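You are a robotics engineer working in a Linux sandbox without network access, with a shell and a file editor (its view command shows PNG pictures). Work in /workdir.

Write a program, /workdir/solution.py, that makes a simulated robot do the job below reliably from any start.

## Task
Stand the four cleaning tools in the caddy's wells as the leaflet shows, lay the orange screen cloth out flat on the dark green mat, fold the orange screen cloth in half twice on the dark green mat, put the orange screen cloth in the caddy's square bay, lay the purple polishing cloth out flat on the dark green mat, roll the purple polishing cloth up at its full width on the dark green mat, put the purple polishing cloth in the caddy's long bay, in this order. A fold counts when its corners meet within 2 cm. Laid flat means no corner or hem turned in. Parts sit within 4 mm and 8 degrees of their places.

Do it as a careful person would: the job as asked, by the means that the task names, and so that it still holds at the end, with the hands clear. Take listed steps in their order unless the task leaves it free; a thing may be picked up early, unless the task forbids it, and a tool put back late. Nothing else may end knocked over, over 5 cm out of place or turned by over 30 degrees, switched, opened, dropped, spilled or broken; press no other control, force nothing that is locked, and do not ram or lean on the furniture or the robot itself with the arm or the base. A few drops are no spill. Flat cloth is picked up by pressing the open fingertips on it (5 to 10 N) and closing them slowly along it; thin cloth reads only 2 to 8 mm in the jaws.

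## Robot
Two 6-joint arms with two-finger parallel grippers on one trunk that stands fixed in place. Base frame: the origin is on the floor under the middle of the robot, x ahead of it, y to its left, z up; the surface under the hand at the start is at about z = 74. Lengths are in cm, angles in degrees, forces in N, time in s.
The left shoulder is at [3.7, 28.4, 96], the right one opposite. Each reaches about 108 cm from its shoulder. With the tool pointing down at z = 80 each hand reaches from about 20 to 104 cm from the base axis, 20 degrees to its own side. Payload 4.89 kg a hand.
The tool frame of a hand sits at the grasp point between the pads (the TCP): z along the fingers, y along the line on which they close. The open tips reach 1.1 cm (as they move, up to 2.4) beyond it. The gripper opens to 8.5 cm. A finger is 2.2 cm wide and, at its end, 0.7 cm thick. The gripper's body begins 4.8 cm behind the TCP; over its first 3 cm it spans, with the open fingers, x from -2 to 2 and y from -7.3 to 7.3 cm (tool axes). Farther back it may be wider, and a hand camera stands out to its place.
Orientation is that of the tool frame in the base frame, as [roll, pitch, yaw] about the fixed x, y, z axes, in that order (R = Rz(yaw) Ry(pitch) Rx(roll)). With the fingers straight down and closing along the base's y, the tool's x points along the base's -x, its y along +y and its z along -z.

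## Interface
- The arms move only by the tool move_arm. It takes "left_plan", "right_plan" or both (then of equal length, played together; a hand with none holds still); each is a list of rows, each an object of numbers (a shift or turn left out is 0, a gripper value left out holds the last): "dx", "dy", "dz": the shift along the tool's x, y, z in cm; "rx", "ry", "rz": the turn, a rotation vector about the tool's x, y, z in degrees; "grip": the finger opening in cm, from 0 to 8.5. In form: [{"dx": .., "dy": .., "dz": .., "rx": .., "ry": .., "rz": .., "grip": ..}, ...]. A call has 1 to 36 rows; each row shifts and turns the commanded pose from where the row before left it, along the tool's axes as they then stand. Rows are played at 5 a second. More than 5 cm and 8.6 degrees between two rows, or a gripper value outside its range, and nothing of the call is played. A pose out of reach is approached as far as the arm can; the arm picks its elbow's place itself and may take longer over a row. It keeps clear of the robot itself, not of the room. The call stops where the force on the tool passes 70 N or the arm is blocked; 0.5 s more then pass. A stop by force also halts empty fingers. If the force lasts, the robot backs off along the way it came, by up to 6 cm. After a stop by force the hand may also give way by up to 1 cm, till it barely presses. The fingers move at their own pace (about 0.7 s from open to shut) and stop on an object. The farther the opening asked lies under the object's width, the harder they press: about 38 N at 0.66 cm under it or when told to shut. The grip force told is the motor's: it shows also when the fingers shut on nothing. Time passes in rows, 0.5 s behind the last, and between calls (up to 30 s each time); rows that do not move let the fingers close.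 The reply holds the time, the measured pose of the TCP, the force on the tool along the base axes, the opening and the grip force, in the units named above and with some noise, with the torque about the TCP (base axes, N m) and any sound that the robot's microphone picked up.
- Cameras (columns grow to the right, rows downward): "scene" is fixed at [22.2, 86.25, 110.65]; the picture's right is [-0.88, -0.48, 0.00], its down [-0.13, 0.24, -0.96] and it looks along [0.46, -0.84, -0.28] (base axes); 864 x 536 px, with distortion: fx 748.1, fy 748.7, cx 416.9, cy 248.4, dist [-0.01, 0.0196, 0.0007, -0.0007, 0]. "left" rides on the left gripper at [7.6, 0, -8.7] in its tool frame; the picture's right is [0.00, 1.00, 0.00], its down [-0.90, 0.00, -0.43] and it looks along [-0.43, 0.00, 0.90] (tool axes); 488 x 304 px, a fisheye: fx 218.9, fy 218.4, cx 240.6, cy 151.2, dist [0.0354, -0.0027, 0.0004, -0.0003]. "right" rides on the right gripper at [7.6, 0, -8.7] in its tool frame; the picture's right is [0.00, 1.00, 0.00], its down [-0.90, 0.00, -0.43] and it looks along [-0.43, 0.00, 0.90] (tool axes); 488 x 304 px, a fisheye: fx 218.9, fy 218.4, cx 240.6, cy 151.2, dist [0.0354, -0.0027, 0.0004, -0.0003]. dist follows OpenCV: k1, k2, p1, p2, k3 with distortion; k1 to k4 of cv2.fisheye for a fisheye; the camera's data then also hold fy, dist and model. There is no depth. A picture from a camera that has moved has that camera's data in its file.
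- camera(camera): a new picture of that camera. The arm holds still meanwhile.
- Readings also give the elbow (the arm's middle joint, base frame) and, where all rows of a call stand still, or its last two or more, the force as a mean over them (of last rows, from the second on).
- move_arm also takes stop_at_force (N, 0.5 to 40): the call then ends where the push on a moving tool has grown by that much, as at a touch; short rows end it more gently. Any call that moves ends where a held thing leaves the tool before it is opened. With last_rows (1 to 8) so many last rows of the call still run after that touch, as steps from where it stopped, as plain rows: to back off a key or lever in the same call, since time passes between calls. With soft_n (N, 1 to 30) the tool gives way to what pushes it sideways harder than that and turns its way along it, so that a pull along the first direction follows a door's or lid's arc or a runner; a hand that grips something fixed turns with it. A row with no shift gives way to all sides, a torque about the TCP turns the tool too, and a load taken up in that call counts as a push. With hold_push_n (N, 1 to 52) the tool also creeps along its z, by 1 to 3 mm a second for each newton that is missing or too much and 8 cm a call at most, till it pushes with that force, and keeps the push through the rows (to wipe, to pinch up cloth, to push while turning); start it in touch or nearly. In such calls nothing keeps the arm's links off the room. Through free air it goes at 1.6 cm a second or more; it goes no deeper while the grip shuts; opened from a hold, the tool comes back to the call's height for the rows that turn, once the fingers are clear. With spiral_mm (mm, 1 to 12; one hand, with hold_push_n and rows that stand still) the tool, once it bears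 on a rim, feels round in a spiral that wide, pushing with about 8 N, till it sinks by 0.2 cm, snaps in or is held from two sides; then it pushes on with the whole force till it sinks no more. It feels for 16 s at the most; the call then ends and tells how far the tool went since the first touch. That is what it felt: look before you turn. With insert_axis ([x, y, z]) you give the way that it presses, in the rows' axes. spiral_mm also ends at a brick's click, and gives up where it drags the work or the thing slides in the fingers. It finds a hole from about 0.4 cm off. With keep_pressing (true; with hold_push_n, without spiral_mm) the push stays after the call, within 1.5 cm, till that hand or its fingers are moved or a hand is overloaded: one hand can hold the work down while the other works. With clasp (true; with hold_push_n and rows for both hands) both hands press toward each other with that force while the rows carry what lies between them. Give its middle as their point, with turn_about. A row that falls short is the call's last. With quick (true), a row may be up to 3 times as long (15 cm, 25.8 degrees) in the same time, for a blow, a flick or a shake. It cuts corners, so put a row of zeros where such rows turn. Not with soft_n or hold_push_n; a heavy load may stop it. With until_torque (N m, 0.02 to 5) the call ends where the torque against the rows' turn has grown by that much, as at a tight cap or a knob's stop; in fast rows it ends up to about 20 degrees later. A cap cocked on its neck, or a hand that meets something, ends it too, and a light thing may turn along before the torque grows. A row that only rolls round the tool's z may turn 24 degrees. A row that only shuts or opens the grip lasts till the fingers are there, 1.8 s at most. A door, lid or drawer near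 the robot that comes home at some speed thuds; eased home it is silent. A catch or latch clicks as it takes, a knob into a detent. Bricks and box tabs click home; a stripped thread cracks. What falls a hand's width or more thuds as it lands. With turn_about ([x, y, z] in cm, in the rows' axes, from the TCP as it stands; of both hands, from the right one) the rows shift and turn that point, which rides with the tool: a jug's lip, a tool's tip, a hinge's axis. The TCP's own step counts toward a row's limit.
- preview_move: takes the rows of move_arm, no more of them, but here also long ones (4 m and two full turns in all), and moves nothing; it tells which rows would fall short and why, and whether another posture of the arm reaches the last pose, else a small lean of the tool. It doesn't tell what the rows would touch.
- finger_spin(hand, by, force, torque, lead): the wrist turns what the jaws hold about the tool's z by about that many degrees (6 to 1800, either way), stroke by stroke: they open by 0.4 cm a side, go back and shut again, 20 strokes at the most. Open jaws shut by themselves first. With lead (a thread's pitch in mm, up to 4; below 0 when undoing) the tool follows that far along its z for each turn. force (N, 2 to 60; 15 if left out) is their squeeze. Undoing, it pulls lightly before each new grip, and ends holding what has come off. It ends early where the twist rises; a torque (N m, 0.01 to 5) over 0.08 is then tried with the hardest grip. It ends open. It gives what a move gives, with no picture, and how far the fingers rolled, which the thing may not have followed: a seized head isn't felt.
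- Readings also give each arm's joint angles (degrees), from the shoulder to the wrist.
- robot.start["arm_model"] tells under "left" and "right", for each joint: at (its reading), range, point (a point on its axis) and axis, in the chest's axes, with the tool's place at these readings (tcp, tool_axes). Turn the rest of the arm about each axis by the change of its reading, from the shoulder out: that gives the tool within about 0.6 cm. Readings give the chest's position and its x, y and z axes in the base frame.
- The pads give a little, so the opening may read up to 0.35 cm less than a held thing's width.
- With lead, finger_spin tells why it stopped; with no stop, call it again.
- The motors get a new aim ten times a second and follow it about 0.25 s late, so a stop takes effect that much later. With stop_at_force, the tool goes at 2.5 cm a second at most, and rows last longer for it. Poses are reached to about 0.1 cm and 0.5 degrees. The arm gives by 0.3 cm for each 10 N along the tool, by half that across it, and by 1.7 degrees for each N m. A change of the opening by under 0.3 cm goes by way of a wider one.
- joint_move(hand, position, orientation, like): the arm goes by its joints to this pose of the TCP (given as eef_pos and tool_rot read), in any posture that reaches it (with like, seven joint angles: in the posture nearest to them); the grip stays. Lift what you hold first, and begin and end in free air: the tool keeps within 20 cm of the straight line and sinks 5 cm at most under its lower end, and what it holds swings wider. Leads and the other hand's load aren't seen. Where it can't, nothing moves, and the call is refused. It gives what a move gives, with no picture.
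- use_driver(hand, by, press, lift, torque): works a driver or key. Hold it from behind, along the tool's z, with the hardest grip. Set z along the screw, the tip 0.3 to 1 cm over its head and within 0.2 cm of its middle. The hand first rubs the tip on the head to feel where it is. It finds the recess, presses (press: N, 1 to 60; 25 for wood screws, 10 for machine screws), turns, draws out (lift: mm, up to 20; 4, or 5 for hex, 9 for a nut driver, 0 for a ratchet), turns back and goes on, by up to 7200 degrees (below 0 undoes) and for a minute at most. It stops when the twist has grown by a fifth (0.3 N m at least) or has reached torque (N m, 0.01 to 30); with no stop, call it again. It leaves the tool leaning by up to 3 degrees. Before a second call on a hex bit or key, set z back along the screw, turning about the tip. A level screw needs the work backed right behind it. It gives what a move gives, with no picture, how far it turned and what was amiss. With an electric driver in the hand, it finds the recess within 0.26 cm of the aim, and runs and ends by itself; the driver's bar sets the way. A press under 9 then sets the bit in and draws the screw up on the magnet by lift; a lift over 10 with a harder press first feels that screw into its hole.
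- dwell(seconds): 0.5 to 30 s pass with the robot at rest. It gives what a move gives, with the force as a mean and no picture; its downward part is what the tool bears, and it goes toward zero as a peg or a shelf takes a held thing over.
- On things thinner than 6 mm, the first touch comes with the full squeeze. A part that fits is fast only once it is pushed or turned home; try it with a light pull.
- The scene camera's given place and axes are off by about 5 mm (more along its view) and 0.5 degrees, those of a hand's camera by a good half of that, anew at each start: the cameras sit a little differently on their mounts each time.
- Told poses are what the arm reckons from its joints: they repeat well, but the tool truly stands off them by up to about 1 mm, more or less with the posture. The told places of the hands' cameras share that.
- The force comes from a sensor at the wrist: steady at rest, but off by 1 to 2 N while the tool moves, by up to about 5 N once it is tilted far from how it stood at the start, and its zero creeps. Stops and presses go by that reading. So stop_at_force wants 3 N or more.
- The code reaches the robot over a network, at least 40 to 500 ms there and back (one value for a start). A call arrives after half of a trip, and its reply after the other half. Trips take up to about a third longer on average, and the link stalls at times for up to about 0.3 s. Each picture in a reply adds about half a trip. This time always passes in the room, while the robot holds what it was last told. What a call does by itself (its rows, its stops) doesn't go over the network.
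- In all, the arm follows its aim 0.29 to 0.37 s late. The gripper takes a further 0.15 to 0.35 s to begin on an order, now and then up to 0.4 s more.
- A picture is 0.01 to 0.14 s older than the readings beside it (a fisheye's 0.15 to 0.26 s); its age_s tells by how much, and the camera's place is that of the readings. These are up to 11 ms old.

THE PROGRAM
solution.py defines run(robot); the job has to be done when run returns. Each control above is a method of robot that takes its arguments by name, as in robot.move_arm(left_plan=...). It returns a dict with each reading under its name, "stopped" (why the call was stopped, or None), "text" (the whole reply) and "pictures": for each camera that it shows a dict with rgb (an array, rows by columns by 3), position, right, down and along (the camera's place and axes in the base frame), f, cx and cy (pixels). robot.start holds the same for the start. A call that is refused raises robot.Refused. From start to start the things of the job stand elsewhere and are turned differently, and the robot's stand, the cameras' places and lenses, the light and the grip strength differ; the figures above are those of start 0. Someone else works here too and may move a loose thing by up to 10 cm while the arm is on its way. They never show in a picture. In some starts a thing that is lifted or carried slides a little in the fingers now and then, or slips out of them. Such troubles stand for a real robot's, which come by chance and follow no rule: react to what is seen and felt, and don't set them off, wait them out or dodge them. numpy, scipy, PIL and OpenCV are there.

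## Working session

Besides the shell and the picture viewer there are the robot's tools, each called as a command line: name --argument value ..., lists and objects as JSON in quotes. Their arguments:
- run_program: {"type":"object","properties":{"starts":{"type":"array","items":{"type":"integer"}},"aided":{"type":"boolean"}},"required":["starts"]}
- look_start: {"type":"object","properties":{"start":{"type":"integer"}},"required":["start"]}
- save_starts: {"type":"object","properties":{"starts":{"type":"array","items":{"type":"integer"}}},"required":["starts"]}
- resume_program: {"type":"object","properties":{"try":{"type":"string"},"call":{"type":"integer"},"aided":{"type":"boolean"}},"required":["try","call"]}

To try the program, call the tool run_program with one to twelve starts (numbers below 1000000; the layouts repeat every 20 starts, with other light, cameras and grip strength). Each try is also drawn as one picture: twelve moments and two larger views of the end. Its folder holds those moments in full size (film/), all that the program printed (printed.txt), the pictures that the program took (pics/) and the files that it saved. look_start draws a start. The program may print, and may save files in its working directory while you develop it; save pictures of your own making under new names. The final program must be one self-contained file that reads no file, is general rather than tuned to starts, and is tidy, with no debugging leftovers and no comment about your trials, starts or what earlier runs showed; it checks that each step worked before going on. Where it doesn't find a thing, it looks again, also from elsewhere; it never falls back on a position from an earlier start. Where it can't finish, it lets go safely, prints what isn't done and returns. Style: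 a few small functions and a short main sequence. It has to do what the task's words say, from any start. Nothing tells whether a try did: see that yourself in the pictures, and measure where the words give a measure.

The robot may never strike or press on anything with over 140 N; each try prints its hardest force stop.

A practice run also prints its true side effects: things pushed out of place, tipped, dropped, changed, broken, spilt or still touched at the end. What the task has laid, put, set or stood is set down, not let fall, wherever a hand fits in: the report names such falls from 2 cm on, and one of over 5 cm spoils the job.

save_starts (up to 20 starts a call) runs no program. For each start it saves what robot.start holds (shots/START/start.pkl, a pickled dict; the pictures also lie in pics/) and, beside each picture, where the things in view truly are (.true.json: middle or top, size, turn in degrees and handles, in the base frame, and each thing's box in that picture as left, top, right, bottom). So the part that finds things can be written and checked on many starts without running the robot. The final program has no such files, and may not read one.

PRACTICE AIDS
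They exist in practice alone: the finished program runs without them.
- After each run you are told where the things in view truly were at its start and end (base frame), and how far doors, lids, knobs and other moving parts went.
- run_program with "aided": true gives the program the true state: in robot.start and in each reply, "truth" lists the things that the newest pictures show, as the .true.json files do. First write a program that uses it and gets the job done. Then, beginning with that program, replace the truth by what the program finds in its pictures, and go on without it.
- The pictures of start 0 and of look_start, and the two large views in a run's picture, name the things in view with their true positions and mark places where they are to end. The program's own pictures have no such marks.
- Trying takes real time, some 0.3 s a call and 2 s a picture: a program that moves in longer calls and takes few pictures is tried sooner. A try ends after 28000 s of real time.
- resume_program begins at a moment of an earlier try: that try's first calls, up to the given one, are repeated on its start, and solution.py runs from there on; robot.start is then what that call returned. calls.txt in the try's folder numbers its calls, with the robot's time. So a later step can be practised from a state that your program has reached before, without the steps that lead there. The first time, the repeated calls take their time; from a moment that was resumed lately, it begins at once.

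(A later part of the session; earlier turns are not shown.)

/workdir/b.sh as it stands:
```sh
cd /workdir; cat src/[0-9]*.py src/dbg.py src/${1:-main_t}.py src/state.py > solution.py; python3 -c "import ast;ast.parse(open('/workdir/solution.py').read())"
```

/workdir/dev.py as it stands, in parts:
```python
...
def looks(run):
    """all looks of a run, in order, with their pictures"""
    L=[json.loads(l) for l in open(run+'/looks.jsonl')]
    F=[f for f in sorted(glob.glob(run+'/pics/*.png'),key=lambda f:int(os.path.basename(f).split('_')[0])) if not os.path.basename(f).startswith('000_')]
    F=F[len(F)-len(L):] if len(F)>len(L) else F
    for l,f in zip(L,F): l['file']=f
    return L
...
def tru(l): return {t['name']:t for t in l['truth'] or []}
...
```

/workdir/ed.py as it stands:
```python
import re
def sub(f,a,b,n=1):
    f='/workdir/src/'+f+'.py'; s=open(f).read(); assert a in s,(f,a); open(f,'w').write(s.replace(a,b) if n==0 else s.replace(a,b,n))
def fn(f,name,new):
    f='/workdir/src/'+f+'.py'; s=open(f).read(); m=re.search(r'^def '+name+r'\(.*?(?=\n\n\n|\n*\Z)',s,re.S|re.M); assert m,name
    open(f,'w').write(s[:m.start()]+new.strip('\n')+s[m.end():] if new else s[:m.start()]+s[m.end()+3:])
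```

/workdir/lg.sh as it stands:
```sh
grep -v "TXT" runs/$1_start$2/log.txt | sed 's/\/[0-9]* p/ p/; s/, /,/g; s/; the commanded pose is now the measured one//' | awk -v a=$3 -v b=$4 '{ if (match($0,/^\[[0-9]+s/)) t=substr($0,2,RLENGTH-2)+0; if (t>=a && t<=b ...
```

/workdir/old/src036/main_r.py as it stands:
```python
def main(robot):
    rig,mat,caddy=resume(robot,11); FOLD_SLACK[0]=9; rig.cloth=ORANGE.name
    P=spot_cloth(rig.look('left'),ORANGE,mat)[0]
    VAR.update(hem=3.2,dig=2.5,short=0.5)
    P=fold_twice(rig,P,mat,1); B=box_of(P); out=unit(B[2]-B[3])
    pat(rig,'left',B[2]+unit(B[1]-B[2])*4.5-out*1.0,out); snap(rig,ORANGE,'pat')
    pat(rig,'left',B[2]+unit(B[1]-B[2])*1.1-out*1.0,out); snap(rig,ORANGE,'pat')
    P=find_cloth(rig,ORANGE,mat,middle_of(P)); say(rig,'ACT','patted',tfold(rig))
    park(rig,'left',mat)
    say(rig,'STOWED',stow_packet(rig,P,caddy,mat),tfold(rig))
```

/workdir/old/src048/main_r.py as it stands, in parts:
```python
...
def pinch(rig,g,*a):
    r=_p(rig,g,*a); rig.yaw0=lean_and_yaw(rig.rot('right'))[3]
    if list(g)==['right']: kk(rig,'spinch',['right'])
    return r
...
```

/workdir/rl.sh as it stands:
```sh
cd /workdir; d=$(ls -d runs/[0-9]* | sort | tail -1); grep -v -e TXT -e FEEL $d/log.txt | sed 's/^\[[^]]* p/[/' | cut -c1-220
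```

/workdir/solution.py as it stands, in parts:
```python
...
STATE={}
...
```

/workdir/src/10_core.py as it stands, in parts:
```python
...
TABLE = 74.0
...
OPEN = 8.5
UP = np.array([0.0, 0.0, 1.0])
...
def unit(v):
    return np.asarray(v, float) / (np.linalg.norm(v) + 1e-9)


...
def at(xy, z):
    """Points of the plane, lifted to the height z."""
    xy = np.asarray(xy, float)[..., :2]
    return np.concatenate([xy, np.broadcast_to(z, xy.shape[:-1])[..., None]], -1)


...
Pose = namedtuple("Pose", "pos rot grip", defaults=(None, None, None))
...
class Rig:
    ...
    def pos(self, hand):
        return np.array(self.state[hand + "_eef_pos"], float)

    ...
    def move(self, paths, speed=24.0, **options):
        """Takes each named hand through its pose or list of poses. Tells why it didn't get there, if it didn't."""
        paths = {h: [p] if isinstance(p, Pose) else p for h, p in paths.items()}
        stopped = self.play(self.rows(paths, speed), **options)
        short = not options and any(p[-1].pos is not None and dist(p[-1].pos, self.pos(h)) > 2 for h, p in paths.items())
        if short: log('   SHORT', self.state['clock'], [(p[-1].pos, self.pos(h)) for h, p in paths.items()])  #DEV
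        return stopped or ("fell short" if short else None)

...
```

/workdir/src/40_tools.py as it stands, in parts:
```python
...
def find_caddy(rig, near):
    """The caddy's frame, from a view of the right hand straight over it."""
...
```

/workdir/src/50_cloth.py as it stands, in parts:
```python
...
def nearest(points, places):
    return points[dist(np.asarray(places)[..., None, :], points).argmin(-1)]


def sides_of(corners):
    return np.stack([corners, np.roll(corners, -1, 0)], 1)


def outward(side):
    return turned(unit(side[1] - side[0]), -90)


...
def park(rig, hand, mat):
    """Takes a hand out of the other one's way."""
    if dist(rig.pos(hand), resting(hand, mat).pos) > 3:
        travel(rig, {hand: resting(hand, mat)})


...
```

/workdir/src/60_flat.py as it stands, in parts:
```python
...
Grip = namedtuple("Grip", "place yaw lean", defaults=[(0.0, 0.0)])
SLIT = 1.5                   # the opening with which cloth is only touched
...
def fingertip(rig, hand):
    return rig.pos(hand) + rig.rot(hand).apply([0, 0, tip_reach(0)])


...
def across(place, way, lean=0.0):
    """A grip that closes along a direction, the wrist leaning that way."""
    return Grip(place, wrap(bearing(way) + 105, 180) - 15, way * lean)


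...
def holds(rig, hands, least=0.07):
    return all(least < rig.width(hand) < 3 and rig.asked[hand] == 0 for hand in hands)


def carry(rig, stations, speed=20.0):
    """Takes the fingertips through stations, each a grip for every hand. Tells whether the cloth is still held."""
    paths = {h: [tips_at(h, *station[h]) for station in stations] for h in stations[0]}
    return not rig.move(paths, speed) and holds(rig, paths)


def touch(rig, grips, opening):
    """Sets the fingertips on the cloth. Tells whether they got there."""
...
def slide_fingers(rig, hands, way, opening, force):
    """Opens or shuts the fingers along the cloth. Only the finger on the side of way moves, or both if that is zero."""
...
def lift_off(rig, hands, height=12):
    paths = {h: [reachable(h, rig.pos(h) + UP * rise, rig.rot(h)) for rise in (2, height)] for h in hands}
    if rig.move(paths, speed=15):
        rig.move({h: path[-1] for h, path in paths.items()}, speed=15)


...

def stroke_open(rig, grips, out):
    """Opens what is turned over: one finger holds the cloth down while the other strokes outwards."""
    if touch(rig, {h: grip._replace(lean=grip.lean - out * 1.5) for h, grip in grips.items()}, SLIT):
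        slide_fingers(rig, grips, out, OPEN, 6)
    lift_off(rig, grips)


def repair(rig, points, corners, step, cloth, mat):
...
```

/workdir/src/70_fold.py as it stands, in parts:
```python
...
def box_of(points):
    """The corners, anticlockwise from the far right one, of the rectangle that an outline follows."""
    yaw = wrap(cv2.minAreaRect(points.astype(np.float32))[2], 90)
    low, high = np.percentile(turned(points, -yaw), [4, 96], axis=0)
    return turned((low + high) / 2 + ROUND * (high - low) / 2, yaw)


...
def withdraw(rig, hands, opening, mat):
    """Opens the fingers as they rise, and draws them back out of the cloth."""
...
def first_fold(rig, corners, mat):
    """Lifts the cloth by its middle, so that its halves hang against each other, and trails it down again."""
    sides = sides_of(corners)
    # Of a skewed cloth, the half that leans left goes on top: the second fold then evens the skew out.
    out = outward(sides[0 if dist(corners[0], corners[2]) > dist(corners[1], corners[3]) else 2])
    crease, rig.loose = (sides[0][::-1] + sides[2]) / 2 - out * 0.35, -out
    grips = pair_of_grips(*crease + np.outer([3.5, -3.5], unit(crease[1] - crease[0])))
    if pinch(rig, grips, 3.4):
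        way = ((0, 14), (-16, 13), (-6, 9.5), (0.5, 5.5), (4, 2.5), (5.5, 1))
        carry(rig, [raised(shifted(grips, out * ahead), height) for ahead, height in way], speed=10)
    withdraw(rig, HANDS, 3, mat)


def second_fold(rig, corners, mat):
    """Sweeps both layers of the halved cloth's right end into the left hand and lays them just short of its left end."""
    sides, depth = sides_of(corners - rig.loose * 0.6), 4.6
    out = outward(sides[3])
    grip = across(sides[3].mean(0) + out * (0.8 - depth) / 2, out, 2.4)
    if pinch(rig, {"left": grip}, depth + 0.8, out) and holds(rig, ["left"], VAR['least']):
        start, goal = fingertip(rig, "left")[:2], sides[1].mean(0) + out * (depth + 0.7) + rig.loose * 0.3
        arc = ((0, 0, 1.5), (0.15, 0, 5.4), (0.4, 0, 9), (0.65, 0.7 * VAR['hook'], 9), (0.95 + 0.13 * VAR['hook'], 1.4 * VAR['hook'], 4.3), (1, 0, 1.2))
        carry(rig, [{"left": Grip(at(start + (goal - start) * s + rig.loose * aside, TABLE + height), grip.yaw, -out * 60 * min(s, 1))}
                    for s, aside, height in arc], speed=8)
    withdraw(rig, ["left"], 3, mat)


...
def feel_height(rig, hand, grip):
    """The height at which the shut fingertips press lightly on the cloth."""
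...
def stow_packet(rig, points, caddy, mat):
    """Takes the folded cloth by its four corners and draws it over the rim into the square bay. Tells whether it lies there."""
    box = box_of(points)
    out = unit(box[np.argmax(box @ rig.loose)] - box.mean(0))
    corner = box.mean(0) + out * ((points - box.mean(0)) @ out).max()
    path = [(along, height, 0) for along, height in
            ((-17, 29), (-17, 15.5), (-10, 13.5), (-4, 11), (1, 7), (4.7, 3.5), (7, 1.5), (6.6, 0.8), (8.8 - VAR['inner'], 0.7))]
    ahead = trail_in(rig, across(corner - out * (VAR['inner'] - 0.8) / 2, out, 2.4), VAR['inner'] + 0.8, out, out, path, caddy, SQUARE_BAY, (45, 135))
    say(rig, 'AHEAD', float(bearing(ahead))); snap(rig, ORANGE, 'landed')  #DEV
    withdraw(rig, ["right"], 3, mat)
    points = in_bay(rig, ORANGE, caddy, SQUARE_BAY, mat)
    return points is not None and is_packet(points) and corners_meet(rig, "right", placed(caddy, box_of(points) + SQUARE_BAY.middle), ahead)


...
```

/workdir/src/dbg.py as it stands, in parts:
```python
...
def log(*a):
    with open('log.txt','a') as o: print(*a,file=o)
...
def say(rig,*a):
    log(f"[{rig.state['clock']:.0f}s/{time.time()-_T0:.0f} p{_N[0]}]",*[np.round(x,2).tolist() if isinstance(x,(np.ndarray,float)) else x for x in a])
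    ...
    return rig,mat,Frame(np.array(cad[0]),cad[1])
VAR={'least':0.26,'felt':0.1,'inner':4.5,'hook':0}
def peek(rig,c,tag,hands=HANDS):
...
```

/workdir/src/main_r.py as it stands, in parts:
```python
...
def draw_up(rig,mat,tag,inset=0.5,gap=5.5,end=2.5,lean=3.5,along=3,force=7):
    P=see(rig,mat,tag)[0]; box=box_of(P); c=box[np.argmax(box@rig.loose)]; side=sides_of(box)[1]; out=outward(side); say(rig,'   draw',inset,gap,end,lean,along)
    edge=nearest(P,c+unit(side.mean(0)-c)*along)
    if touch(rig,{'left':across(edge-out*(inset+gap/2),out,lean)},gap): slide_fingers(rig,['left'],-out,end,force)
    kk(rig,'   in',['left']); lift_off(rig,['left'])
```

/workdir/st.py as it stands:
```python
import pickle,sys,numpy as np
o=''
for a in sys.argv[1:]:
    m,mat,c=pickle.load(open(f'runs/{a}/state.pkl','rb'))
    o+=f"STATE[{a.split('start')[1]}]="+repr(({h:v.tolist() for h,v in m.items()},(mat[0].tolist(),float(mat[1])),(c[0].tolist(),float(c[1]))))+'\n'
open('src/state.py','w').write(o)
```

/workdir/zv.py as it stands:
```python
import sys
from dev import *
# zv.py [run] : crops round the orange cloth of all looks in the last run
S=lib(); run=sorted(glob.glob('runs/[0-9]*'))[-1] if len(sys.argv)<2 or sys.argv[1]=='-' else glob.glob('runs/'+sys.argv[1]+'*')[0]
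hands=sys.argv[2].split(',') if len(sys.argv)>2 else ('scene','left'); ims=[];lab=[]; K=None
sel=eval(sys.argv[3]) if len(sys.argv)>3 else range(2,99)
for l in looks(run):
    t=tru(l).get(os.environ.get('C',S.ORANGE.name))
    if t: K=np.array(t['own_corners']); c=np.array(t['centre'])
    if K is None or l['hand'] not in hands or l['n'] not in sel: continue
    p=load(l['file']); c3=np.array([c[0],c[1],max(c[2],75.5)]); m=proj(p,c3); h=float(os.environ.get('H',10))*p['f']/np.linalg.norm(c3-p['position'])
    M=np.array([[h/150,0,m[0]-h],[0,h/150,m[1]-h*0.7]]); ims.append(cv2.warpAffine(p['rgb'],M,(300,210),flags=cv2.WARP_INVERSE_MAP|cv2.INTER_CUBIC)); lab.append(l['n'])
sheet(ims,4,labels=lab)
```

View /workdir/v/a.png

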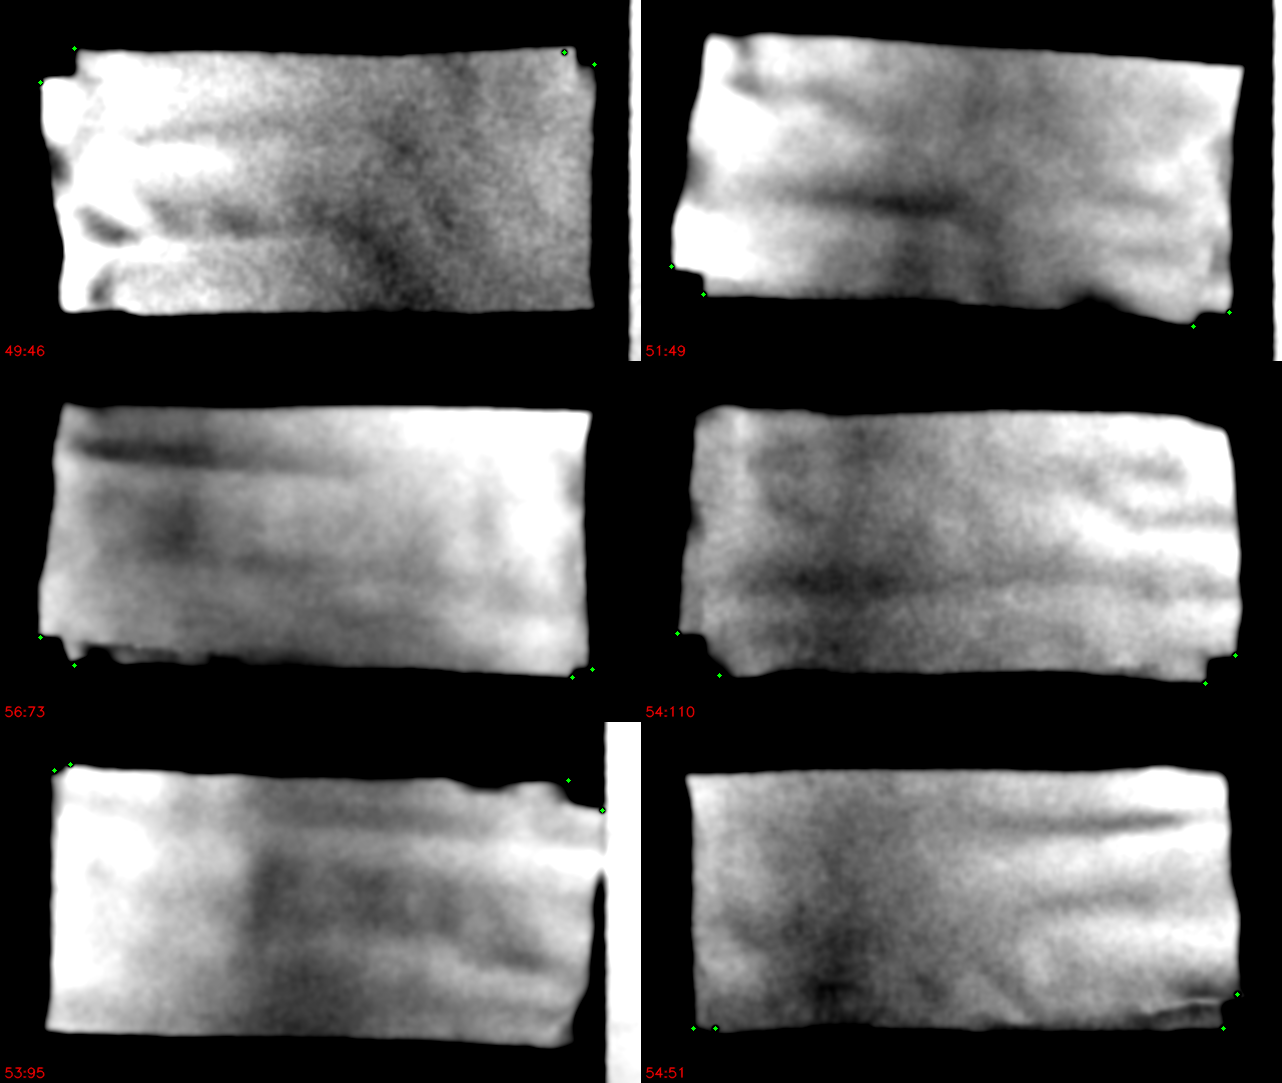

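```bash
cd /workdir && for s in 40 45 49 51 52 53 54 55 56 59; do echo -n "$s: "; grep "FEEL -2" runs/057_start$s/log.txt | sed 's/.*FEEL -2 \([-0-9]*\)[.0-9]* \[\([^,]*\), [^,]*, \([^,]*\), \([^,]*\),.*/\1:\3/' | tr '\n' ' '; echo; done; grep -A3 -B6 "p8[4-7]\] FELT" runs/057_start{49,56}/log.txt | grep FEEL | cut -c24-120; sh lg.sh 057 51 440 560 | grep -v "SNAP\|PEEK" | head -30; cat src/main_r.py | head -70; cat tr.sh
```

```text
40: -45:0.0 -39:0.01 -41:0.0 
45: 40:0.0 42:0.02 47:0.02 
49: -38:0.06 41:0.02 
51: 41:0.0 49:-0.01 42:0.0 -40:0.0 -48:0.01 -42:0.0 -51:0.0 
52: 45:0.01 38:-0.01 44:0.0 40:-0.01 
53: -32:-0.03 
54: 43:0.02 48:0.05 44:0.03 50:0.04 41:0.04 44:0.04 39:0.03 41:0.04 39:0.05 46:0.04 39:0.02 
55: -43:0.36 -53:0.37 -37:-0.05 
56: 45:-0.01 39:-0.01 -39:0.0 
59: 42:-0.01 45:-0.03 45:-0.04 -36:-0.03 41:-0.03 
t-[1097s/1834 p85] FEEL 4.5 80.66 [0.89, 2.3, 0.86, 3.1, [68.46, -45.81]]
t-[1103s/1846 p85] FEEL 1.5 80.66 [0.83, 1.7, 0.8, 3.2, [65.57, -45.41]]
t-[1108s/1858 p85] FEEL 2.4 80.66 [0.92, 1.8, 0.88, 3.3, [66.45, -45.52]]
t-[1114s/1867 p85] FEEL 0.9 80.66 [0.66, 1.5, 0.63, 3.3, [64.93, -45.3]]
t-[985s/1850 p82] FEEL 4.5 55.19 [0.93, 1.8, 0.89, 2.8, [61.67, -46.21]]
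t-[991s/1864 p82] FEEL 1.5 55.19 [0.76, 2.5, 0.74, 3.1, [59.24, -44.52]]
t-[996s/1875 p82] FEEL 2.4 55.19 [0.88, 2.1, 0.86, 3.2, [60.0, -45.03]]
t-[1000s/1881 p82] FEEL 0.9 55.19 [2.44, 1.3, 2.41, 3.2, [58.73, -44.22]]
[464s p48] orange [1.3] 0.99 0 T [25.6 26.3 25.8 25.5] top 1.2 open 0.96
[464s p48] ACT stroke
[482s p49] orange [0.8] 1.0 0 T [26.5 26.3 25.9 26.4] top 1.2 open 0.98
[482s p49] FLAT
[498s p49] pinched [0.2,0.25] [0.15,0.13]
[518s p50] ACT folded [13.63,28.01] [0.49,1.16,1.27,0.73] TF [ 1.9  2.1 24.6 26.3 26.3 28. ] top 1.3
[529s p50] pinched [0.85] [0.2]
[542s p51] ACT folded [13.86,14.1] [0.91,1.24,1.52,0.41] TF [0.8 0.9 1.1 1.6 1.6 2. ] top 2.8
[559s p52] ACT drawn [14.05,13.98] [0.58,1.77,1.24,0.33] TF [0.6 1.  1.  1.3 1.9 2. ] top 2.2
PATIENCE=690
def kk(rig,tag,hands=()):
    rig.settle(); rig.look('scene'); K=np.array(rig.truth[ORANGE.name]['own_corners'])
    if tag=='f1':
        L=sorted(range(4),key=lambda i:K[i,0] if np.ptp(K[:,0])>15 else -K[i,1]); rig.F=getattr(rig,'F',np.c_[-K[:,2],K[:,:2]*0]); rig.under=-rig.loose; rig.order=sorted(L[:2],key=lambda i:-rig.F[i,:2]@rig.under)+sorted(L[2:],key=lambda i:rig.F[i,:2]@rig.under)
    if not hasattr(rig,'F'): rig.F=K
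    K=K[getattr(rig,'order',[0,1,2,3])]; f=lambda v:'('+','.join(f'{x:.1f}' for x in v)+')'
    say(rig,'KK',tag,[rig.width(h) for h in HANDS],f(K[0]-[0,0,74]),*[f(K[i]-K[0]) for i in (1,2,3)],float(dist(K[:,None,:2],K[:,:2]).max()),float(dist(K[:,None],K).max()),rig.truth[ORANGE.name]['top_z']-74)
    for h in hands: rig.look(h)
def fold1(rig,corners,mat,turn=90):
    sides=sides_of(corners); out=outward(sides[0 if dist(corners[0],corners[2])>dist(corners[1],corners[3]) else 2]); rig.under=-out
    crease=(sides[0][::-1]+sides[2])/2-out*0.35; reach=dist(*crease)/2-3.5; line=unit(crease[0]-crease[1]); mid=crease.mean(0)
    def abreast(place,angle,height):
        o=turned(line,angle)*reach
        return {h:Grip(at(g.place,TABLE+height),bearing(line)-180+angle,g.lean) for h,g in pair_of_grips(place+o,place-o).items()}
    if pinch(rig,abreast(mid,0,0),3.4):
        turn=turn+90-bearing(line); out=turned(out,turn); spot=work_place(ORANGE,mat); rig.loose=-out
        way=((-16,13),(-6,9.5),(0.5,5.5),(4,2.5),(5.5,1))
        carry(rig,[abreast(mid,0,14)]+[abreast(mid+(spot-out*16-mid)*s,turn*s,15) for s in np.linspace(0,1,7)[1:]]+[abreast(spot+out*a,turn,h) for a,h in way],speed=10)
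        kk(rig,'down1')
    withdraw(rig,HANDS,3,mat)
def fold2(rig,corners,mat,depth=4.6,half=4.4,tilt=60,rest=1.2,short=0.8):
    sides=sides_of(corners); out=outward(sides[0]); line=turned(out,90)
    def ends(p): return pair_of_grips(p+line*half,p-line*half)
    grips={h:g._replace(lean=g.lean+out*2.4) for h,g in ends(sides[0].mean(0)+out*(0.8-depth)/2).items()}
    pinch(rig,grips,depth+0.8,out); kk(rig,'pinch',HANDS)
    start,goal=np.mean([fingertip(rig,h)[:2] for h in HANDS],0),sides[2].mean(0)+out*(depth-short)
    arc=((0,1.5),(0.15,5.4),(0.4,9),(0.6,9),(0.95,4.3),(1,rest))
    carry(rig,[{h:Grip(at(g.place,TABLE+z),g.yaw,g.lean-out*tilt*s) for h,g in ends(start+(goal-start)*s).items()} for s,z in arc],speed=8); kk(rig,'held',HANDS)
    withdraw(rig,HANDS,3,mat)
def see(rig,mat,tag):
    P=find_cloth(rig,ORANGE,mat,work_place(ORANGE,mat)); kk(rig,tag); say(rig,'box',extent(box_of(P)),gaps(P,box_of(P)))
    return P,np.array([sharp_corner(P,c) for c in box_of(P)])
def main(robot):
    rig,mat,rig.caddy=resume(robot,K_); rig.cloth=ORANGE.name
    try: trial(rig,mat)
    except Failed as e: say(rig,e)
def ridge2(rig,corners,mat,opening=6,half=4.4,bias=0.35,fw=1):
    sides=sides_of(corners); out=outward(sides[0])*fw; line=turned(outward(sides[0]),90); mid=corners.mean(0)-out*bias
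    grips=pair_of_grips(mid+line*half,mid-line*half)
    pinch(rig,grips,opening); kk(rig,'pinch',HANDS)
    carry(rig,[raised(grips,14)],speed=8); kk(rig,'up',HANDS)
    way=((-16,13),(-6,9),(0.5,5.5),(4,2.5),(5.5,1))
    carry(rig,[raised(shifted(grips,out*a),h) for a,h in way],speed=10); kk(rig,'held')
    withdraw(rig,HANDS,3,mat)
def nudge(rig,P,shift,depth=4):
    box=box_of(P); c=box[np.argmax(box@rig.loose)]; inward=unit(box.mean(0)-c)
    if touch(rig,{'left':across(c+inward*depth,inward)},SLIT): rub(rig,{'left':np.array(shift)})
    lift_off(rig,['left'])
def by_loose(rig,P,mat,depth=4.5,flip=1,tilt=0):
    box=box_of(P); c=box[np.argmax(box@rig.loose)]; out=unit(c-box.mean(0)); c=P[np.argmax(P@out)]
    g=across(c+out*(0.8-depth)/2,out,2.4)
    pinch(rig,{'left':g},depth+0.8,out); kk(rig,'pinch',['left'])
    start,spot,rig.loose=fingertip(rig,'left')[:2],work_place(ORANGE,mat),out*flip
    carry(rig,[{'left':Grip(at(p,TABLE+z),g.yaw)} for p,z in ((start,2),(start-out*5,18))],speed=10); kk(rig,'up')
    carry(rig,[{'left':Grip(at(spot-rig.loose*b,TABLE+z),g.yaw,rig.loose*tilt*s)} for b,z,s in ((15,18,0),(15,15,0),(7,12.5,.3),(1,9,.6),(-2,5,1),(-4.5,2,1),(-5.2,0.8,1))],speed=10); kk(rig,'down',['left'])
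    withdraw(rig,['left'],3,mat)
def nudge(rig,mat,tag,shift,depth=4,force=3,speed=5):
    P=see(rig,mat,tag)[0]; box=box_of(P); c=box[np.argmax(box@rig.loose)]; inward=unit(box.mean(0)-c); say(rig,'   rub',shift,depth,force,speed)
    if touch(rig,{'left':across(c+inward*depth,inward)},SLIT):
        rig.move({'left':[Pose(rig.pos('left')+at(np.array(shift)*part,0)) for part in (0.01,0.02,0.03,1)]},speed=speed,hold_push_n=force)
    lift_off(rig,['left'])
def draw_up(rig,mat,tag,inset=0.5,gap=5.5,end=2.5,lean=3.5,along=3,force=7):
    P=see(rig,mat,tag)[0]; box=box_of(P); c=box[np.argmax(box@rig.loose)]; side=sides_of(box)[1]; out=outward(side); say(rig,'   draw',inset,gap,end,lean,along)
    edge=nearest(P,c+unit(side.mean(0)-c)*along)
    if touch(rig,{'left':across(edge-out*(inset+gap/2),out,lean)},gap): slide_fingers(rig,['left'],-out,end,force)
    kk(rig,'   in',['left']); lift_off(rig,['left'])
# tr.sh K  (trial body on stdin)
cd /workdir; sh b.sh main_r; echo "K_=$1" >> solution.py; echo "def trial(rig,mat):" >> solution.py; sed 's/^/    /' >> solution.py; python3 -c "import ast;ast.parse(open('/workdir/solution.py').read())"
```

```bash
cd /workdir && cp -r src old/src057
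python3 - <<'E'
from ed import *
fn('60_flat','stroke_open','''def stroke_open(rig, grips, out):
    """Opens what is turned over: one finger holds the cloth down while the other strokes outwards."""
    if touch(rig, {h: grip._replace(lean=grip.lean - out * 1.5) for h, grip in grips.items()}, SLIT):
        slide_fingers(rig, grips, out, OPEN - 0.2, 6)
        rig.move({h: [Pose(rig.pos(h) + UP), Pose(rig.pos(h) + UP * 2, grip=6)] for h in grips}, speed=6)    # taut cloth clings to the tips
    lift_off(rig, grips, 10)
''')
sub('70_fold',"np.outer([3.5, -3.5], unit(crease[1] - crease[0])))\n    if pinch(rig, grips, 3.4):","np.outer([1, -1], unit(crease[1] - crease[0])) * VAR['inset'])\n    if pinch(rig, grips, VAR['open']):")
sub('70_fold',"out * 0.35, -out","out * 0.25, -out")
fn('70_fold','second_fold','''def second_fold(rig, corners, mat):
    """Sweeps both layers of the halved cloth's right end into the left hand and lays them just short of its left end."""
    _, left, _, right = sides_of(corners - rig.loose * 0.6)
    out, depth = outward(right), 4.6
    grip = across(right.mean(0) + out * (0.8 - depth) / 2, out, 2.4)
    if pinch(rig, {"left": grip}, depth + 0.8, out) and holds(rig, ["left"], 0.26):
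        start, goal = fingertip(rig, "left")[:2], left.mean(0) - outward(left) * (depth + 0.7) + rig.loose * 0.1
        carry(rig, [{"left": Grip(at(start + (goal - start) * s, TABLE + height), grip.yaw, -out * 60 * s)}
                    for s, height in ((0, 1.5), (0.15, 5.4), (0.4, 9), (0.65, 9), (0.95, 4.3), (1, 1.2))], speed=8)
    withdraw(rig, ["left"], 3, mat)
''')
fn('70_fold','draw_up','''def draw_up(rig, points, way, aside, lean, mat):
    """Stands one finger at an edge, by a corner; the other one slides up the layers that fall short of it."""
    box = box_of(points)
    corner, side = box[np.argmax(box @ np.add(way, aside))], max(sides_of(box), key=lambda s: outward(s) @ way)
    edge, out = nearest(points, corner + unit(side.mean(0) - corner) * 3.2), outward(side)
    if touch(rig, {"left": across(edge - out * 3.15, out, lean)}, 5.5):
        slide_fingers(rig, ["left"], -out, 2.5, 7)
    withdraw(rig, ["left"], 3.5, mat)
''')
sub('70_fold',"out, 2.4), VAR['inner']","out, VAR['lean']), VAR['inner']")
sub('dbg',"VAR={'least':0.26,'felt':0.1,'inner':4.5,'hook':0}","VAR={'felt':0.1,'inner':5.0,'lean':4.5,'inset':1.8,'open':3.4}")
import re
s=open('src/main_r.py').read()
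keep=[m for m in re.split(r'(?m)^(?=def )',s) if m.startswith(('PATIENCE','def kk','def see','def main'))]
open('src/main_r.py','w').write(''.join(keep))
E
python3 st.py 057_start51 057_start40 057_start49 057_start52 057_start56 036_start18 057_start54 057_start59 057_start55; grep -n "" runs/057_start51/calls.txt | awk -F'[ :]+' '$0 ~ /camera/' | sed -n 47,52p | cut -c1-120; python3 - <<'E'
from dev import *
L=looks('runs/057_start51')
for n in (48,49): print(tru(L[n])['orange screen cloth']['own_corners'],L[n]['clock'])
E
```

```text
192:192 439.4 s camera
199:199 464.6 s camera
206:206 482.2 s camera
216:216 518.3 s camera
225:225 542.5 s camera
233:233 558.9 s camera
[[59.1, 17.4, 74.1], [57.8, -8.9, 74.1], [83.6, -11.2, 74.5], [85.5, 15.1, 74.1]] 482.0
[[67.6, 17.6, 74.2], [64.6, -8.5, 74.1], [65.3, -10.3, 74.2], [66.2, 16.0, 74.5]] 518.1
```

```bash
cd /workdir && sh tr.sh 11 <<'E'
rig.order=[3,0,1,2]; rig.loose=np.array([-1.,0])
P,C=see(rig,mat,'start')
draw_up(rig,P,rig.loose,(0,1),1.2,mat); P,C=see(rig,mat,'drawx')
draw_up(rig,P,rig.loose,(0,1),1.2,mat); P,C=see(rig,mat,'drawx')
second_fold(rig,C,mat); P,C=see(rig,mat,'f2')
draw_up(rig,P,(0,1),rig.loose,3.5,mat); P,C=see(rig,mat,'drawy')
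rig.loose=unit(rig.loose+[0,1])
feel_height(rig,'left',Grip(box_of(P)[2]-rig.loose*2.2,45)); lift_off(rig,['left']); P,C=see(rig,mat,'pat')
park(rig,'left',mat); rig.caddy=find_caddy(rig,rig.caddy.centre)
say(rig,stow_packet(rig,P,rig.caddy,mat)); kk(rig,'end')
E
```

```text
(no output)
```

resume_program --try "057_start51" --call 216 --aided true

```text
start 51: the program ran to its end; ended at 518 s after 0 calls; force stops 0; side effects: none; picture: runs/058_start51/film.png
truly, at the start (base frame, cm): cleaning caddy middle [78.9, -41.0, 75.7], turned -127.0 degrees; swab tube middle [76.4, -4.2, 78.2], turned -86.0 degrees; screen cleaner bottle middle [85.9, -13.7, 80.2], turned -130.0 degrees; keyboard brush middle [69.8, -14.8, 80.0], turned -68.0 degrees; air blower middle [85.3, 8.1, 80.3], turned 76.0 degrees; orange screen cloth middle [68.4, 44.4, 76.4], its own corners [[70.6, 43.8, 74.1], [66.9, 36.2, 74.1], [64.7, 37.5, 74.8], [61.9, 53.6, 74.2]], 19% lying open; dark green mat top [74.8, 7.0, 74.0], turned -90.0 degrees; caddy's square bay top [76.3, -33.9, 74.4], turned -127.0 degrees; purple polishing cloth middle [91.3, 37.1, 76.0], its own corners [[88.4, 34.1, 74.1], [92.3, 27.8, 74.9], [99.1, 33.6, 74.1], [89.4, 36.1, 78.0]], 22% lying open; caddy's long bay top [73.6, -48.1, 74.4], turned -127.0 degrees
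truly, at the end (base frame, cm): cleaning caddy middle [79.0, -41.0, 75.7], turned -126.0 degrees; swab tube middle [87.0, -39.2, 78.6], turned -85.0 degrees; screen cleaner bottle middle [94.9, -40.0, 80.6], turned -131.0 degrees; keyboard brush middle [82.1, -45.8, 80.4], turned -69.0 degrees; air blower middle [89.7, -46.2, 80.7], turned 86.0 degrees; orange screen cloth middle [71.9, 3.1, 74.3], its own corners [[67.6, 17.6, 74.2], [64.6, -8.5, 74.1], [65.3, -10.3, 74.2], [66.2, 16.0, 74.5]], 51% lying open; dark green mat top [74.8, 7.0, 74.0], turned -90.0 degrees; caddy's square bay top [76.3, -33.8, 74.4], turned -126.0 degrees; purple polishing cloth middle [91.3, 37.1, 76.0], its own corners [[88.4, 34.1, 74.1], [92.3, 27.8, 74.9], [99.1, 33.6, 74.1], [89.4, 36.1, 78.0]], 22% lying open; caddy's long bay top [73.9, -48.0, 74.4], turned -126.0 degrees
```

```bash
cd /workdir; sh rl.sh; H=15 python3 zv.py - scene,left,right "range(0,40)"
```

```text
CRASH Traceback (most recent call last):
  File "solution.py", line 1706, in run
    try: main(robot)
         ~~~~^^^^^^^
  File "solution.py", line 1747, in main
    rig,mat,rig.caddy=resume(robot,K_); rig.cloth=ORANGE.name
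                      ~~~~~~^^^^^^^^^^
  File "solution.py", line 1722, in resume
    rig=Rig(robot); m,mat,cad=STATE[k]; rig.mount={h:np.array(v) for h,v in m.items()}; mat=Frame(np.array(mat[0]),mat[1]); ROOM['wall']=mat.centre[1]-TO_WALL
                              ~~~~~^^^
KeyError: 11
Traceback (most recent call last):
  File "/workdir/zv.py", line 7, in <module>
    for l in looks(run):
             ~~~~~^^^^^
  File "/workdir/dev.py", line 33, in looks
    L=[json.loads(l) for l in open(run+'/looks.jsonl')]
                              ~~~~^^^^^^^^^^^^^^^^^^^^
FileNotFoundError: [Errno 2] No such file or directory: 'runs/058_start51/looks.jsonl'
```

View /workdir/v/a.png

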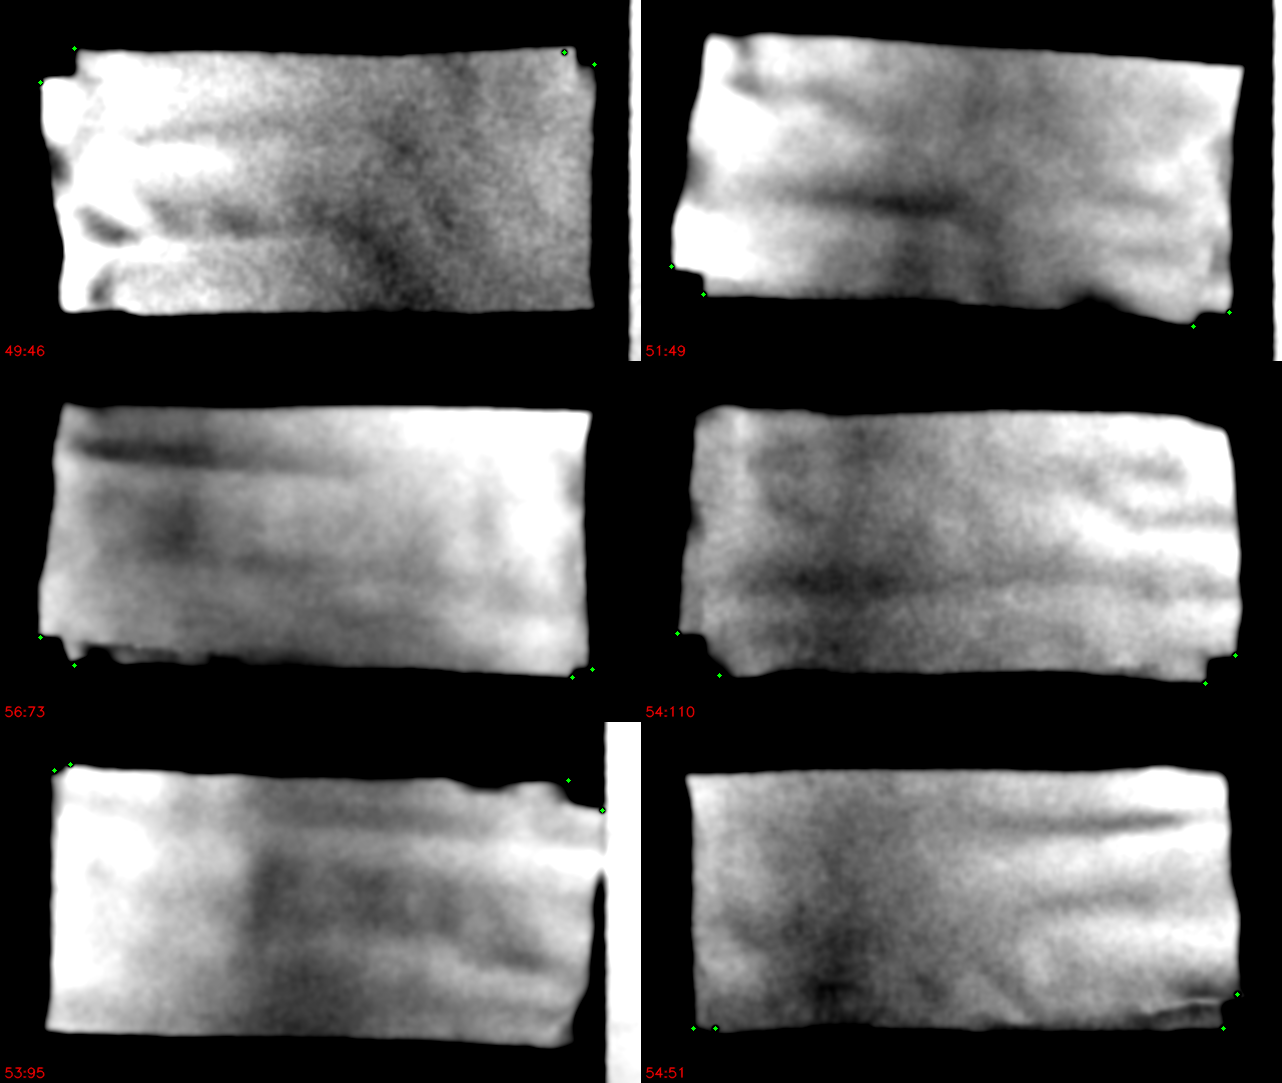

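```bash
cd /workdir && cut -c1-12 src/state.py | tr '\n' ' '; sed -i 's/^K_=11/K_=51/' solution.py; grep -c "^STATE\[51\]" solution.py
```

```text
STATE[51]=({ STATE[40]=({ STATE[49]=({ STATE[52]=({ STATE[56]=({ STATE[18]=({ STATE[54]=({ STATE[59]=({ STATE[55]=({ 1
```

resume_program --try "057_start51" --call 216 --aided true

```text
start 51: the program ran to its end; ended at 668 s after 69 calls; force stops 0; side effects: none; picture: runs/059_start51/film.png
truly, at the start (base frame, cm): cleaning caddy middle [78.9, -41.0, 75.7], turned -127.0 degrees; swab tube middle [76.4, -4.2, 78.2], turned -86.0 degrees; screen cleaner bottle middle [85.9, -13.7, 80.2], turned -130.0 degrees; keyboard brush middle [69.8, -14.8, 80.0], turned -68.0 degrees; air blower middle [85.3, 8.1, 80.3], turned 76.0 degrees; orange screen cloth middle [68.4, 44.4, 76.4], its own corners [[70.6, 43.8, 74.1], [66.9, 36.2, 74.1], [64.7, 37.5, 74.8], [61.9, 53.6, 74.2]], 19% lying open; dark green mat top [74.8, 7.0, 74.0], turned -90.0 degrees; caddy's square bay top [76.3, -33.9, 74.4], turned -127.0 degrees; purple polishing cloth middle [91.3, 37.1, 76.0], its own corners [[88.4, 34.1, 74.1], [92.3, 27.8, 74.9], [99.1, 33.6, 74.1], [89.4, 36.1, 78.0]], 22% lying open; caddy's long bay top [73.6, -48.1, 74.4], turned -127.0 degrees
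truly, at the end (base frame, cm): cleaning caddy middle [79.0, -41.0, 75.7], turned -126.0 degrees; swab tube middle [87.0, -39.2, 78.6], turned -85.0 degrees; screen cleaner bottle middle [94.9, -40.0, 80.6], turned -131.0 degrees; keyboard brush middle [82.1, -45.8, 80.4], turned -69.0 degrees; air blower middle [89.7, -46.2, 80.7], turned 86.0 degrees; orange screen cloth middle [75.9, -32.8, 75.0], its own corners [[85.2, -32.5, 75.2], [81.6, -31.8, 75.8], [82.1, -32.1, 76.7], [84.7, -31.7, 75.4]], 28% lying open; dark green mat top [74.8, 7.0, 74.0], turned -90.0 degrees; caddy's square bay top [76.3, -33.8, 74.4], turned -126.0 degrees; purple polishing cloth middle [91.3, 37.1, 76.0], its own corners [[88.4, 34.1, 74.1], [92.3, 27.8, 74.9], [99.1, 33.6, 74.1], [89.4, 36.1, 78.0]], 22% lying open; caddy's long bay top [73.9, -48.0, 74.4], turned -126.0 degrees; leaflet middle [112.2, -15.0, 87.3], turned -90.0 degrees
```

```bash
cd /workdir; sh rl.sh; H=15 python3 zv.py - scene,left,right "range(0,40)"
```

```text
[2] KK start [8.53, 8.53] (66.2,16.0,0.5) (1.4,1.6,-0.3) (-1.6,-24.5,-0.4) (-0.9,-26.3,-0.3) 27.99 27.99 1.3
[2] box [13.68, 27.97] [0.43, 1.13, 1.28, 0.81]
[4] KK drawx [8.53, 8.53] (64.7,15.6,0.1) (1.1,1.6,0.1) (0.1,-24.3,0.0) (0.9,-26.1,0.0) 27.7 27.7 1.9
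[4] box [13.48, 27.78] [0.46, 1.88, 0.91, 0.76]
[6] KK drawx [8.53, 8.53] (63.8,15.3,0.1) (0.7,1.5,0.5) (1.3,-24.4,0.0) (2.1,-26.0,0.0) 27.54 27.54 3.1
[6] box [13.06, 27.82] [0.3, 1.71, 2.44, 0.33]
[6] pinched [0.45] [0.25]
[8] KK f2 [8.53, 8.53] (63.5,15.3,0.1) (1.0,1.3,0.2) (0.1,-2.1,1.7) (-0.6,-1.9,1.9) 3.58 3.96 3.1
[8] box [13.18, 15.14] [0.68, 1.55, 1.54, 0.38]
[10] KK drawy [8.53, 8.53] (62.1,17.1,0.2) (0.1,1.3,0.0) (0.9,-1.5,1.2) (0.6,-0.7,1.5) 2.91 3.15 3.0
[10] box [13.54, 14.69] [0.26, 1.16, 0.39, 0.75]
[12] KK pat [8.53, 8.53] (62.0,17.1,0.2) (0.2,1.4,-0.1) (1.0,-1.4,0.9) (0.7,-0.6,1.1) 2.91 3.08 3.0
[12] box [13.56, 14.7] [0.31, 1.28, 0.51, 0.74]
[13] pinched [0.35] [0.36]
[14] SNAP over [[59.8, -36.3, 103.8], [59.4, -34.9, 103.8], [59.5, -35.7, 104.8], [59.6, -35.5, 103.7]] 104.9 [8.53, 0.35]
[14] AHEAD 9.13
[15] SNAP landed [[80.1, -33.0, 75.9], [79.8, -31.7, 75.9], [79.8, -32.4, 76.8], [80.0, -32.2, 75.7]] 76.9 [8.53, 0.35]
[16] ACT bay [7.26, 8.05] [13.98, 15.17] [2.05, 1.3, 0.52, 0.3] TF [1.  1.1 2.9 3.1 3.5 3.7] top 2.7
[16] False
[17] KK end [8.53, 8.53] (84.7,-31.7,1.4) (0.5,-0.8,-0.2) (-3.1,-0.1,0.4) (-2.6,-0.4,1.3) 3.67 3.72 2.7
```

View /workdir/v/a.png

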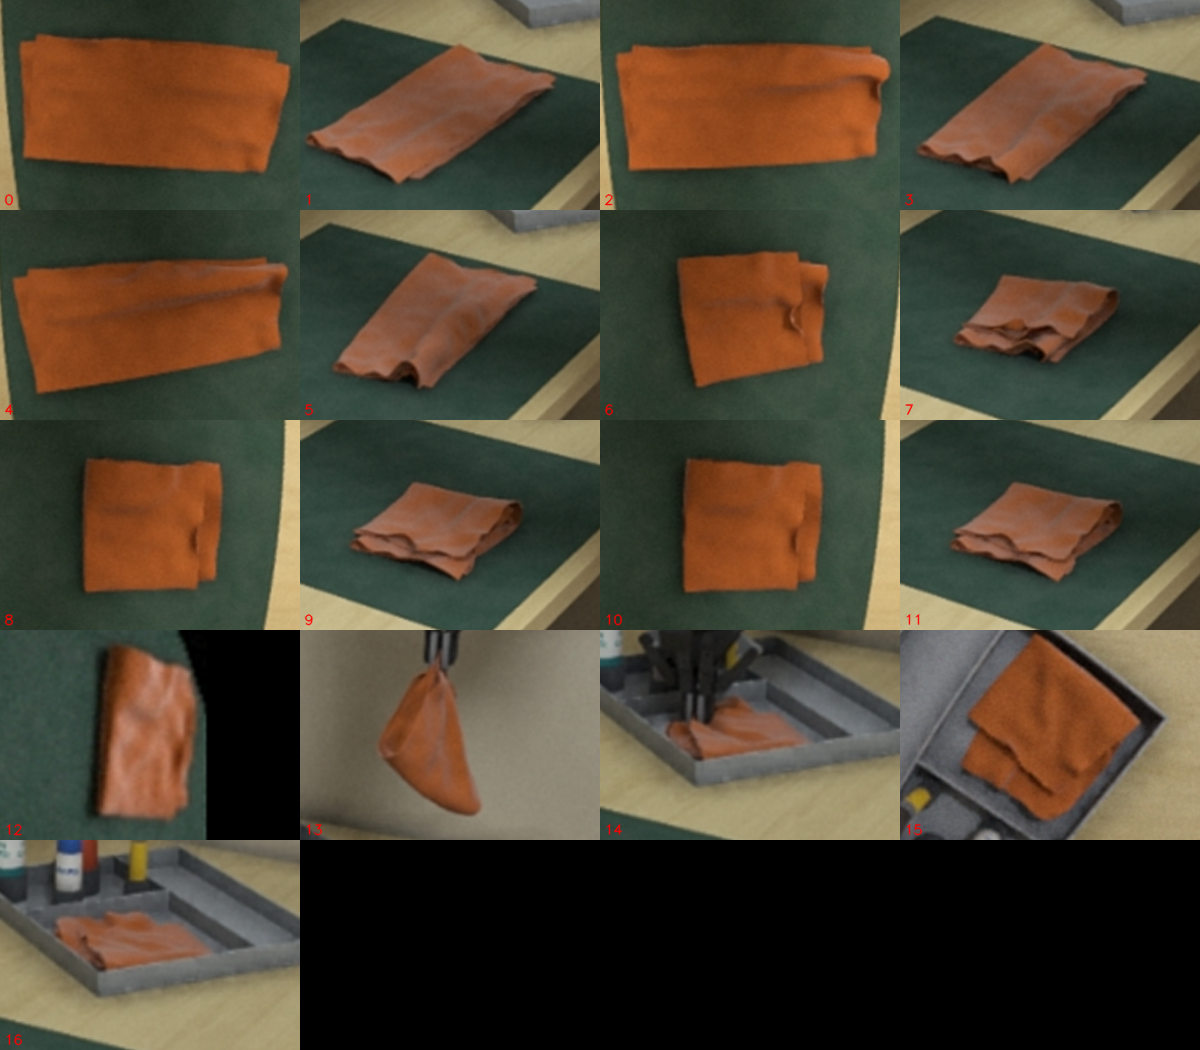

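```bash
cd /workdir && cat > sq.py <<'E'
import sys,re,glob
# compact flatten sequences
A=dict(lay='L',open='O',drag='d',stroke='s',stroke2='S',unroll='u',unroll2='U',flip='F',centre='c',fetch='fetch ',hang='h')
for d in sorted(glob.glob(f'runs/{sys.argv[1]}_*'),key=lambda d:int(d.split('start')[1])):
    o='';t0=0;sh=''
    for l in open(d+'/log.txt'):
        m=re.match(r'\[(\d+)s/\d+ p(\d+)\] (.*)',l)
        if 'CRASH' in l or 'Error' in l or 'Failed:' in l: o+=' '+l.strip()[-25:]
        if not m: continue
        t,p,r=m.groups(); w=r.split()
        if r.startswith(('orange','purple')):
            sh=str(round(float(w[2])*100))
            if t0 is None: t0=int(t); o+=f' | {r[0]}{int(p)-1} '
        elif w[0]=='ACT' and w[1] in A: o+=(sh if w[1] in('lay','open','drag') else '')+A[w[1]]
        elif w[0]=='ACT': o+=' '+w[1][:4]
        elif w[0]=='FLAT': o+=f' ={int(t)-t0}s'; t0=None
        elif w[0] in('TOOLS','STOWED','DONE'): o+=f' {w[0]}@{t}'; t0=None
    print(d.split('start')[1]+':',o)
E
python3 sq.py 057
```

```text
40:  TOOLS@201 | o35 32Oh48Lss =166s fold fold draw bay | o57 fetch 18Ohhh38L47L56L98ds =350s fold fold draw draw draw draw | o87 27Ohhh34Ohh48L85Ls  cloth would not lie flat
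42:  TOOLS@173 | o35 32Oh44L82L92dssussusF84L83L79L96ds creen cloth was not found
45:  TOOLS@220 | o35 27Oh44L45L90d =185s fold fold draw draw draw draw | o55 29Oh42L49L53L81L76L89ds =342s fold fold draw draw draw draw | o81 28O25Ohh58L90dSSUSSUS  cloth would not lie flat
49:  TOOLS@194 | o35 27Oh48L85L90ds =191s fold fold draw bay | o58 fetch 24Ohh44L81L84L93dssu =368s fold fold draw bay STOWED@1117 | p87 27Oh27Ohh46L59L84L95dsc =384s roll bay STOWED@1801 DONE@1801
51:  TOOLS@212 | o35 20Ohh49L53L84Ls =264s fold fold draw draw draw draw | o59 27Oh46L92dssu =194s fold fold draw bay | o81 fetch 24Ohh29Ohh49L97ds =346s fold fold draw draw draw draw  cloth would not lie flat
52:  TOOLS@207 | o35 22Ohh45L46L95ds =229s fold fold draw bay | o59 fetch 18Ohh61L90d =229s fold fold draw draw draw draw | o84 28Oh42L87dssussusF88dSSU  cloth would not lie flat
53:  TOOLS@210 | o35 20Ohhh55L80L98ds =297s fold | o51 50L60L94dSSUSSUS93L89dsSusS89L92dSSUSSUS93Lssc =837s fold | o89 93dsc =67s fold fold draw draw draw draw  cloth would not lie flat
54:  TOOLS@194 | o39 20Ohhh43L88d =205s fold fold draw draw draw draw | o66 28Ohhh47L47L82L97ds =288s fold fold draw draw draw draw | o98 27Ohhh54L93d =202s fold fold draw draw draw draw  cloth would not lie flat
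55:  TOOLS@242 | o35 25Ohh49L98d =162s fold fold draw draw draw draw | o56 28Oh42L80L95dss =203s fold fold draw bay | o79 fetch 23Ohh49L92dssussusF82L82L  cloth would not lie flat
56:  TOOLS@180 | o35 18Oh54L94d =128s fold fold draw bay | o54 fetch 21Ohh29Ohhh55L95d =345s fold fold draw bay | o86 fetch 27Ohh41L52L96ds =261s fold fold draw bay | o113 fetch 20Ohh  cloth would not lie flat
58:  TOOLS@198 | o36 34Oh43L50L49L88ds creen cloth was not found
59:  TOOLS@250 | o35 32Oh36Oh54L98d =221s fold fold draw draw draw draw | o58 29Oh46L97ds =184s fold fold draw bay | o81 fetch 19Ohh50L50L93ds =290s fold fold draw bay  cloth would not lie flat
```

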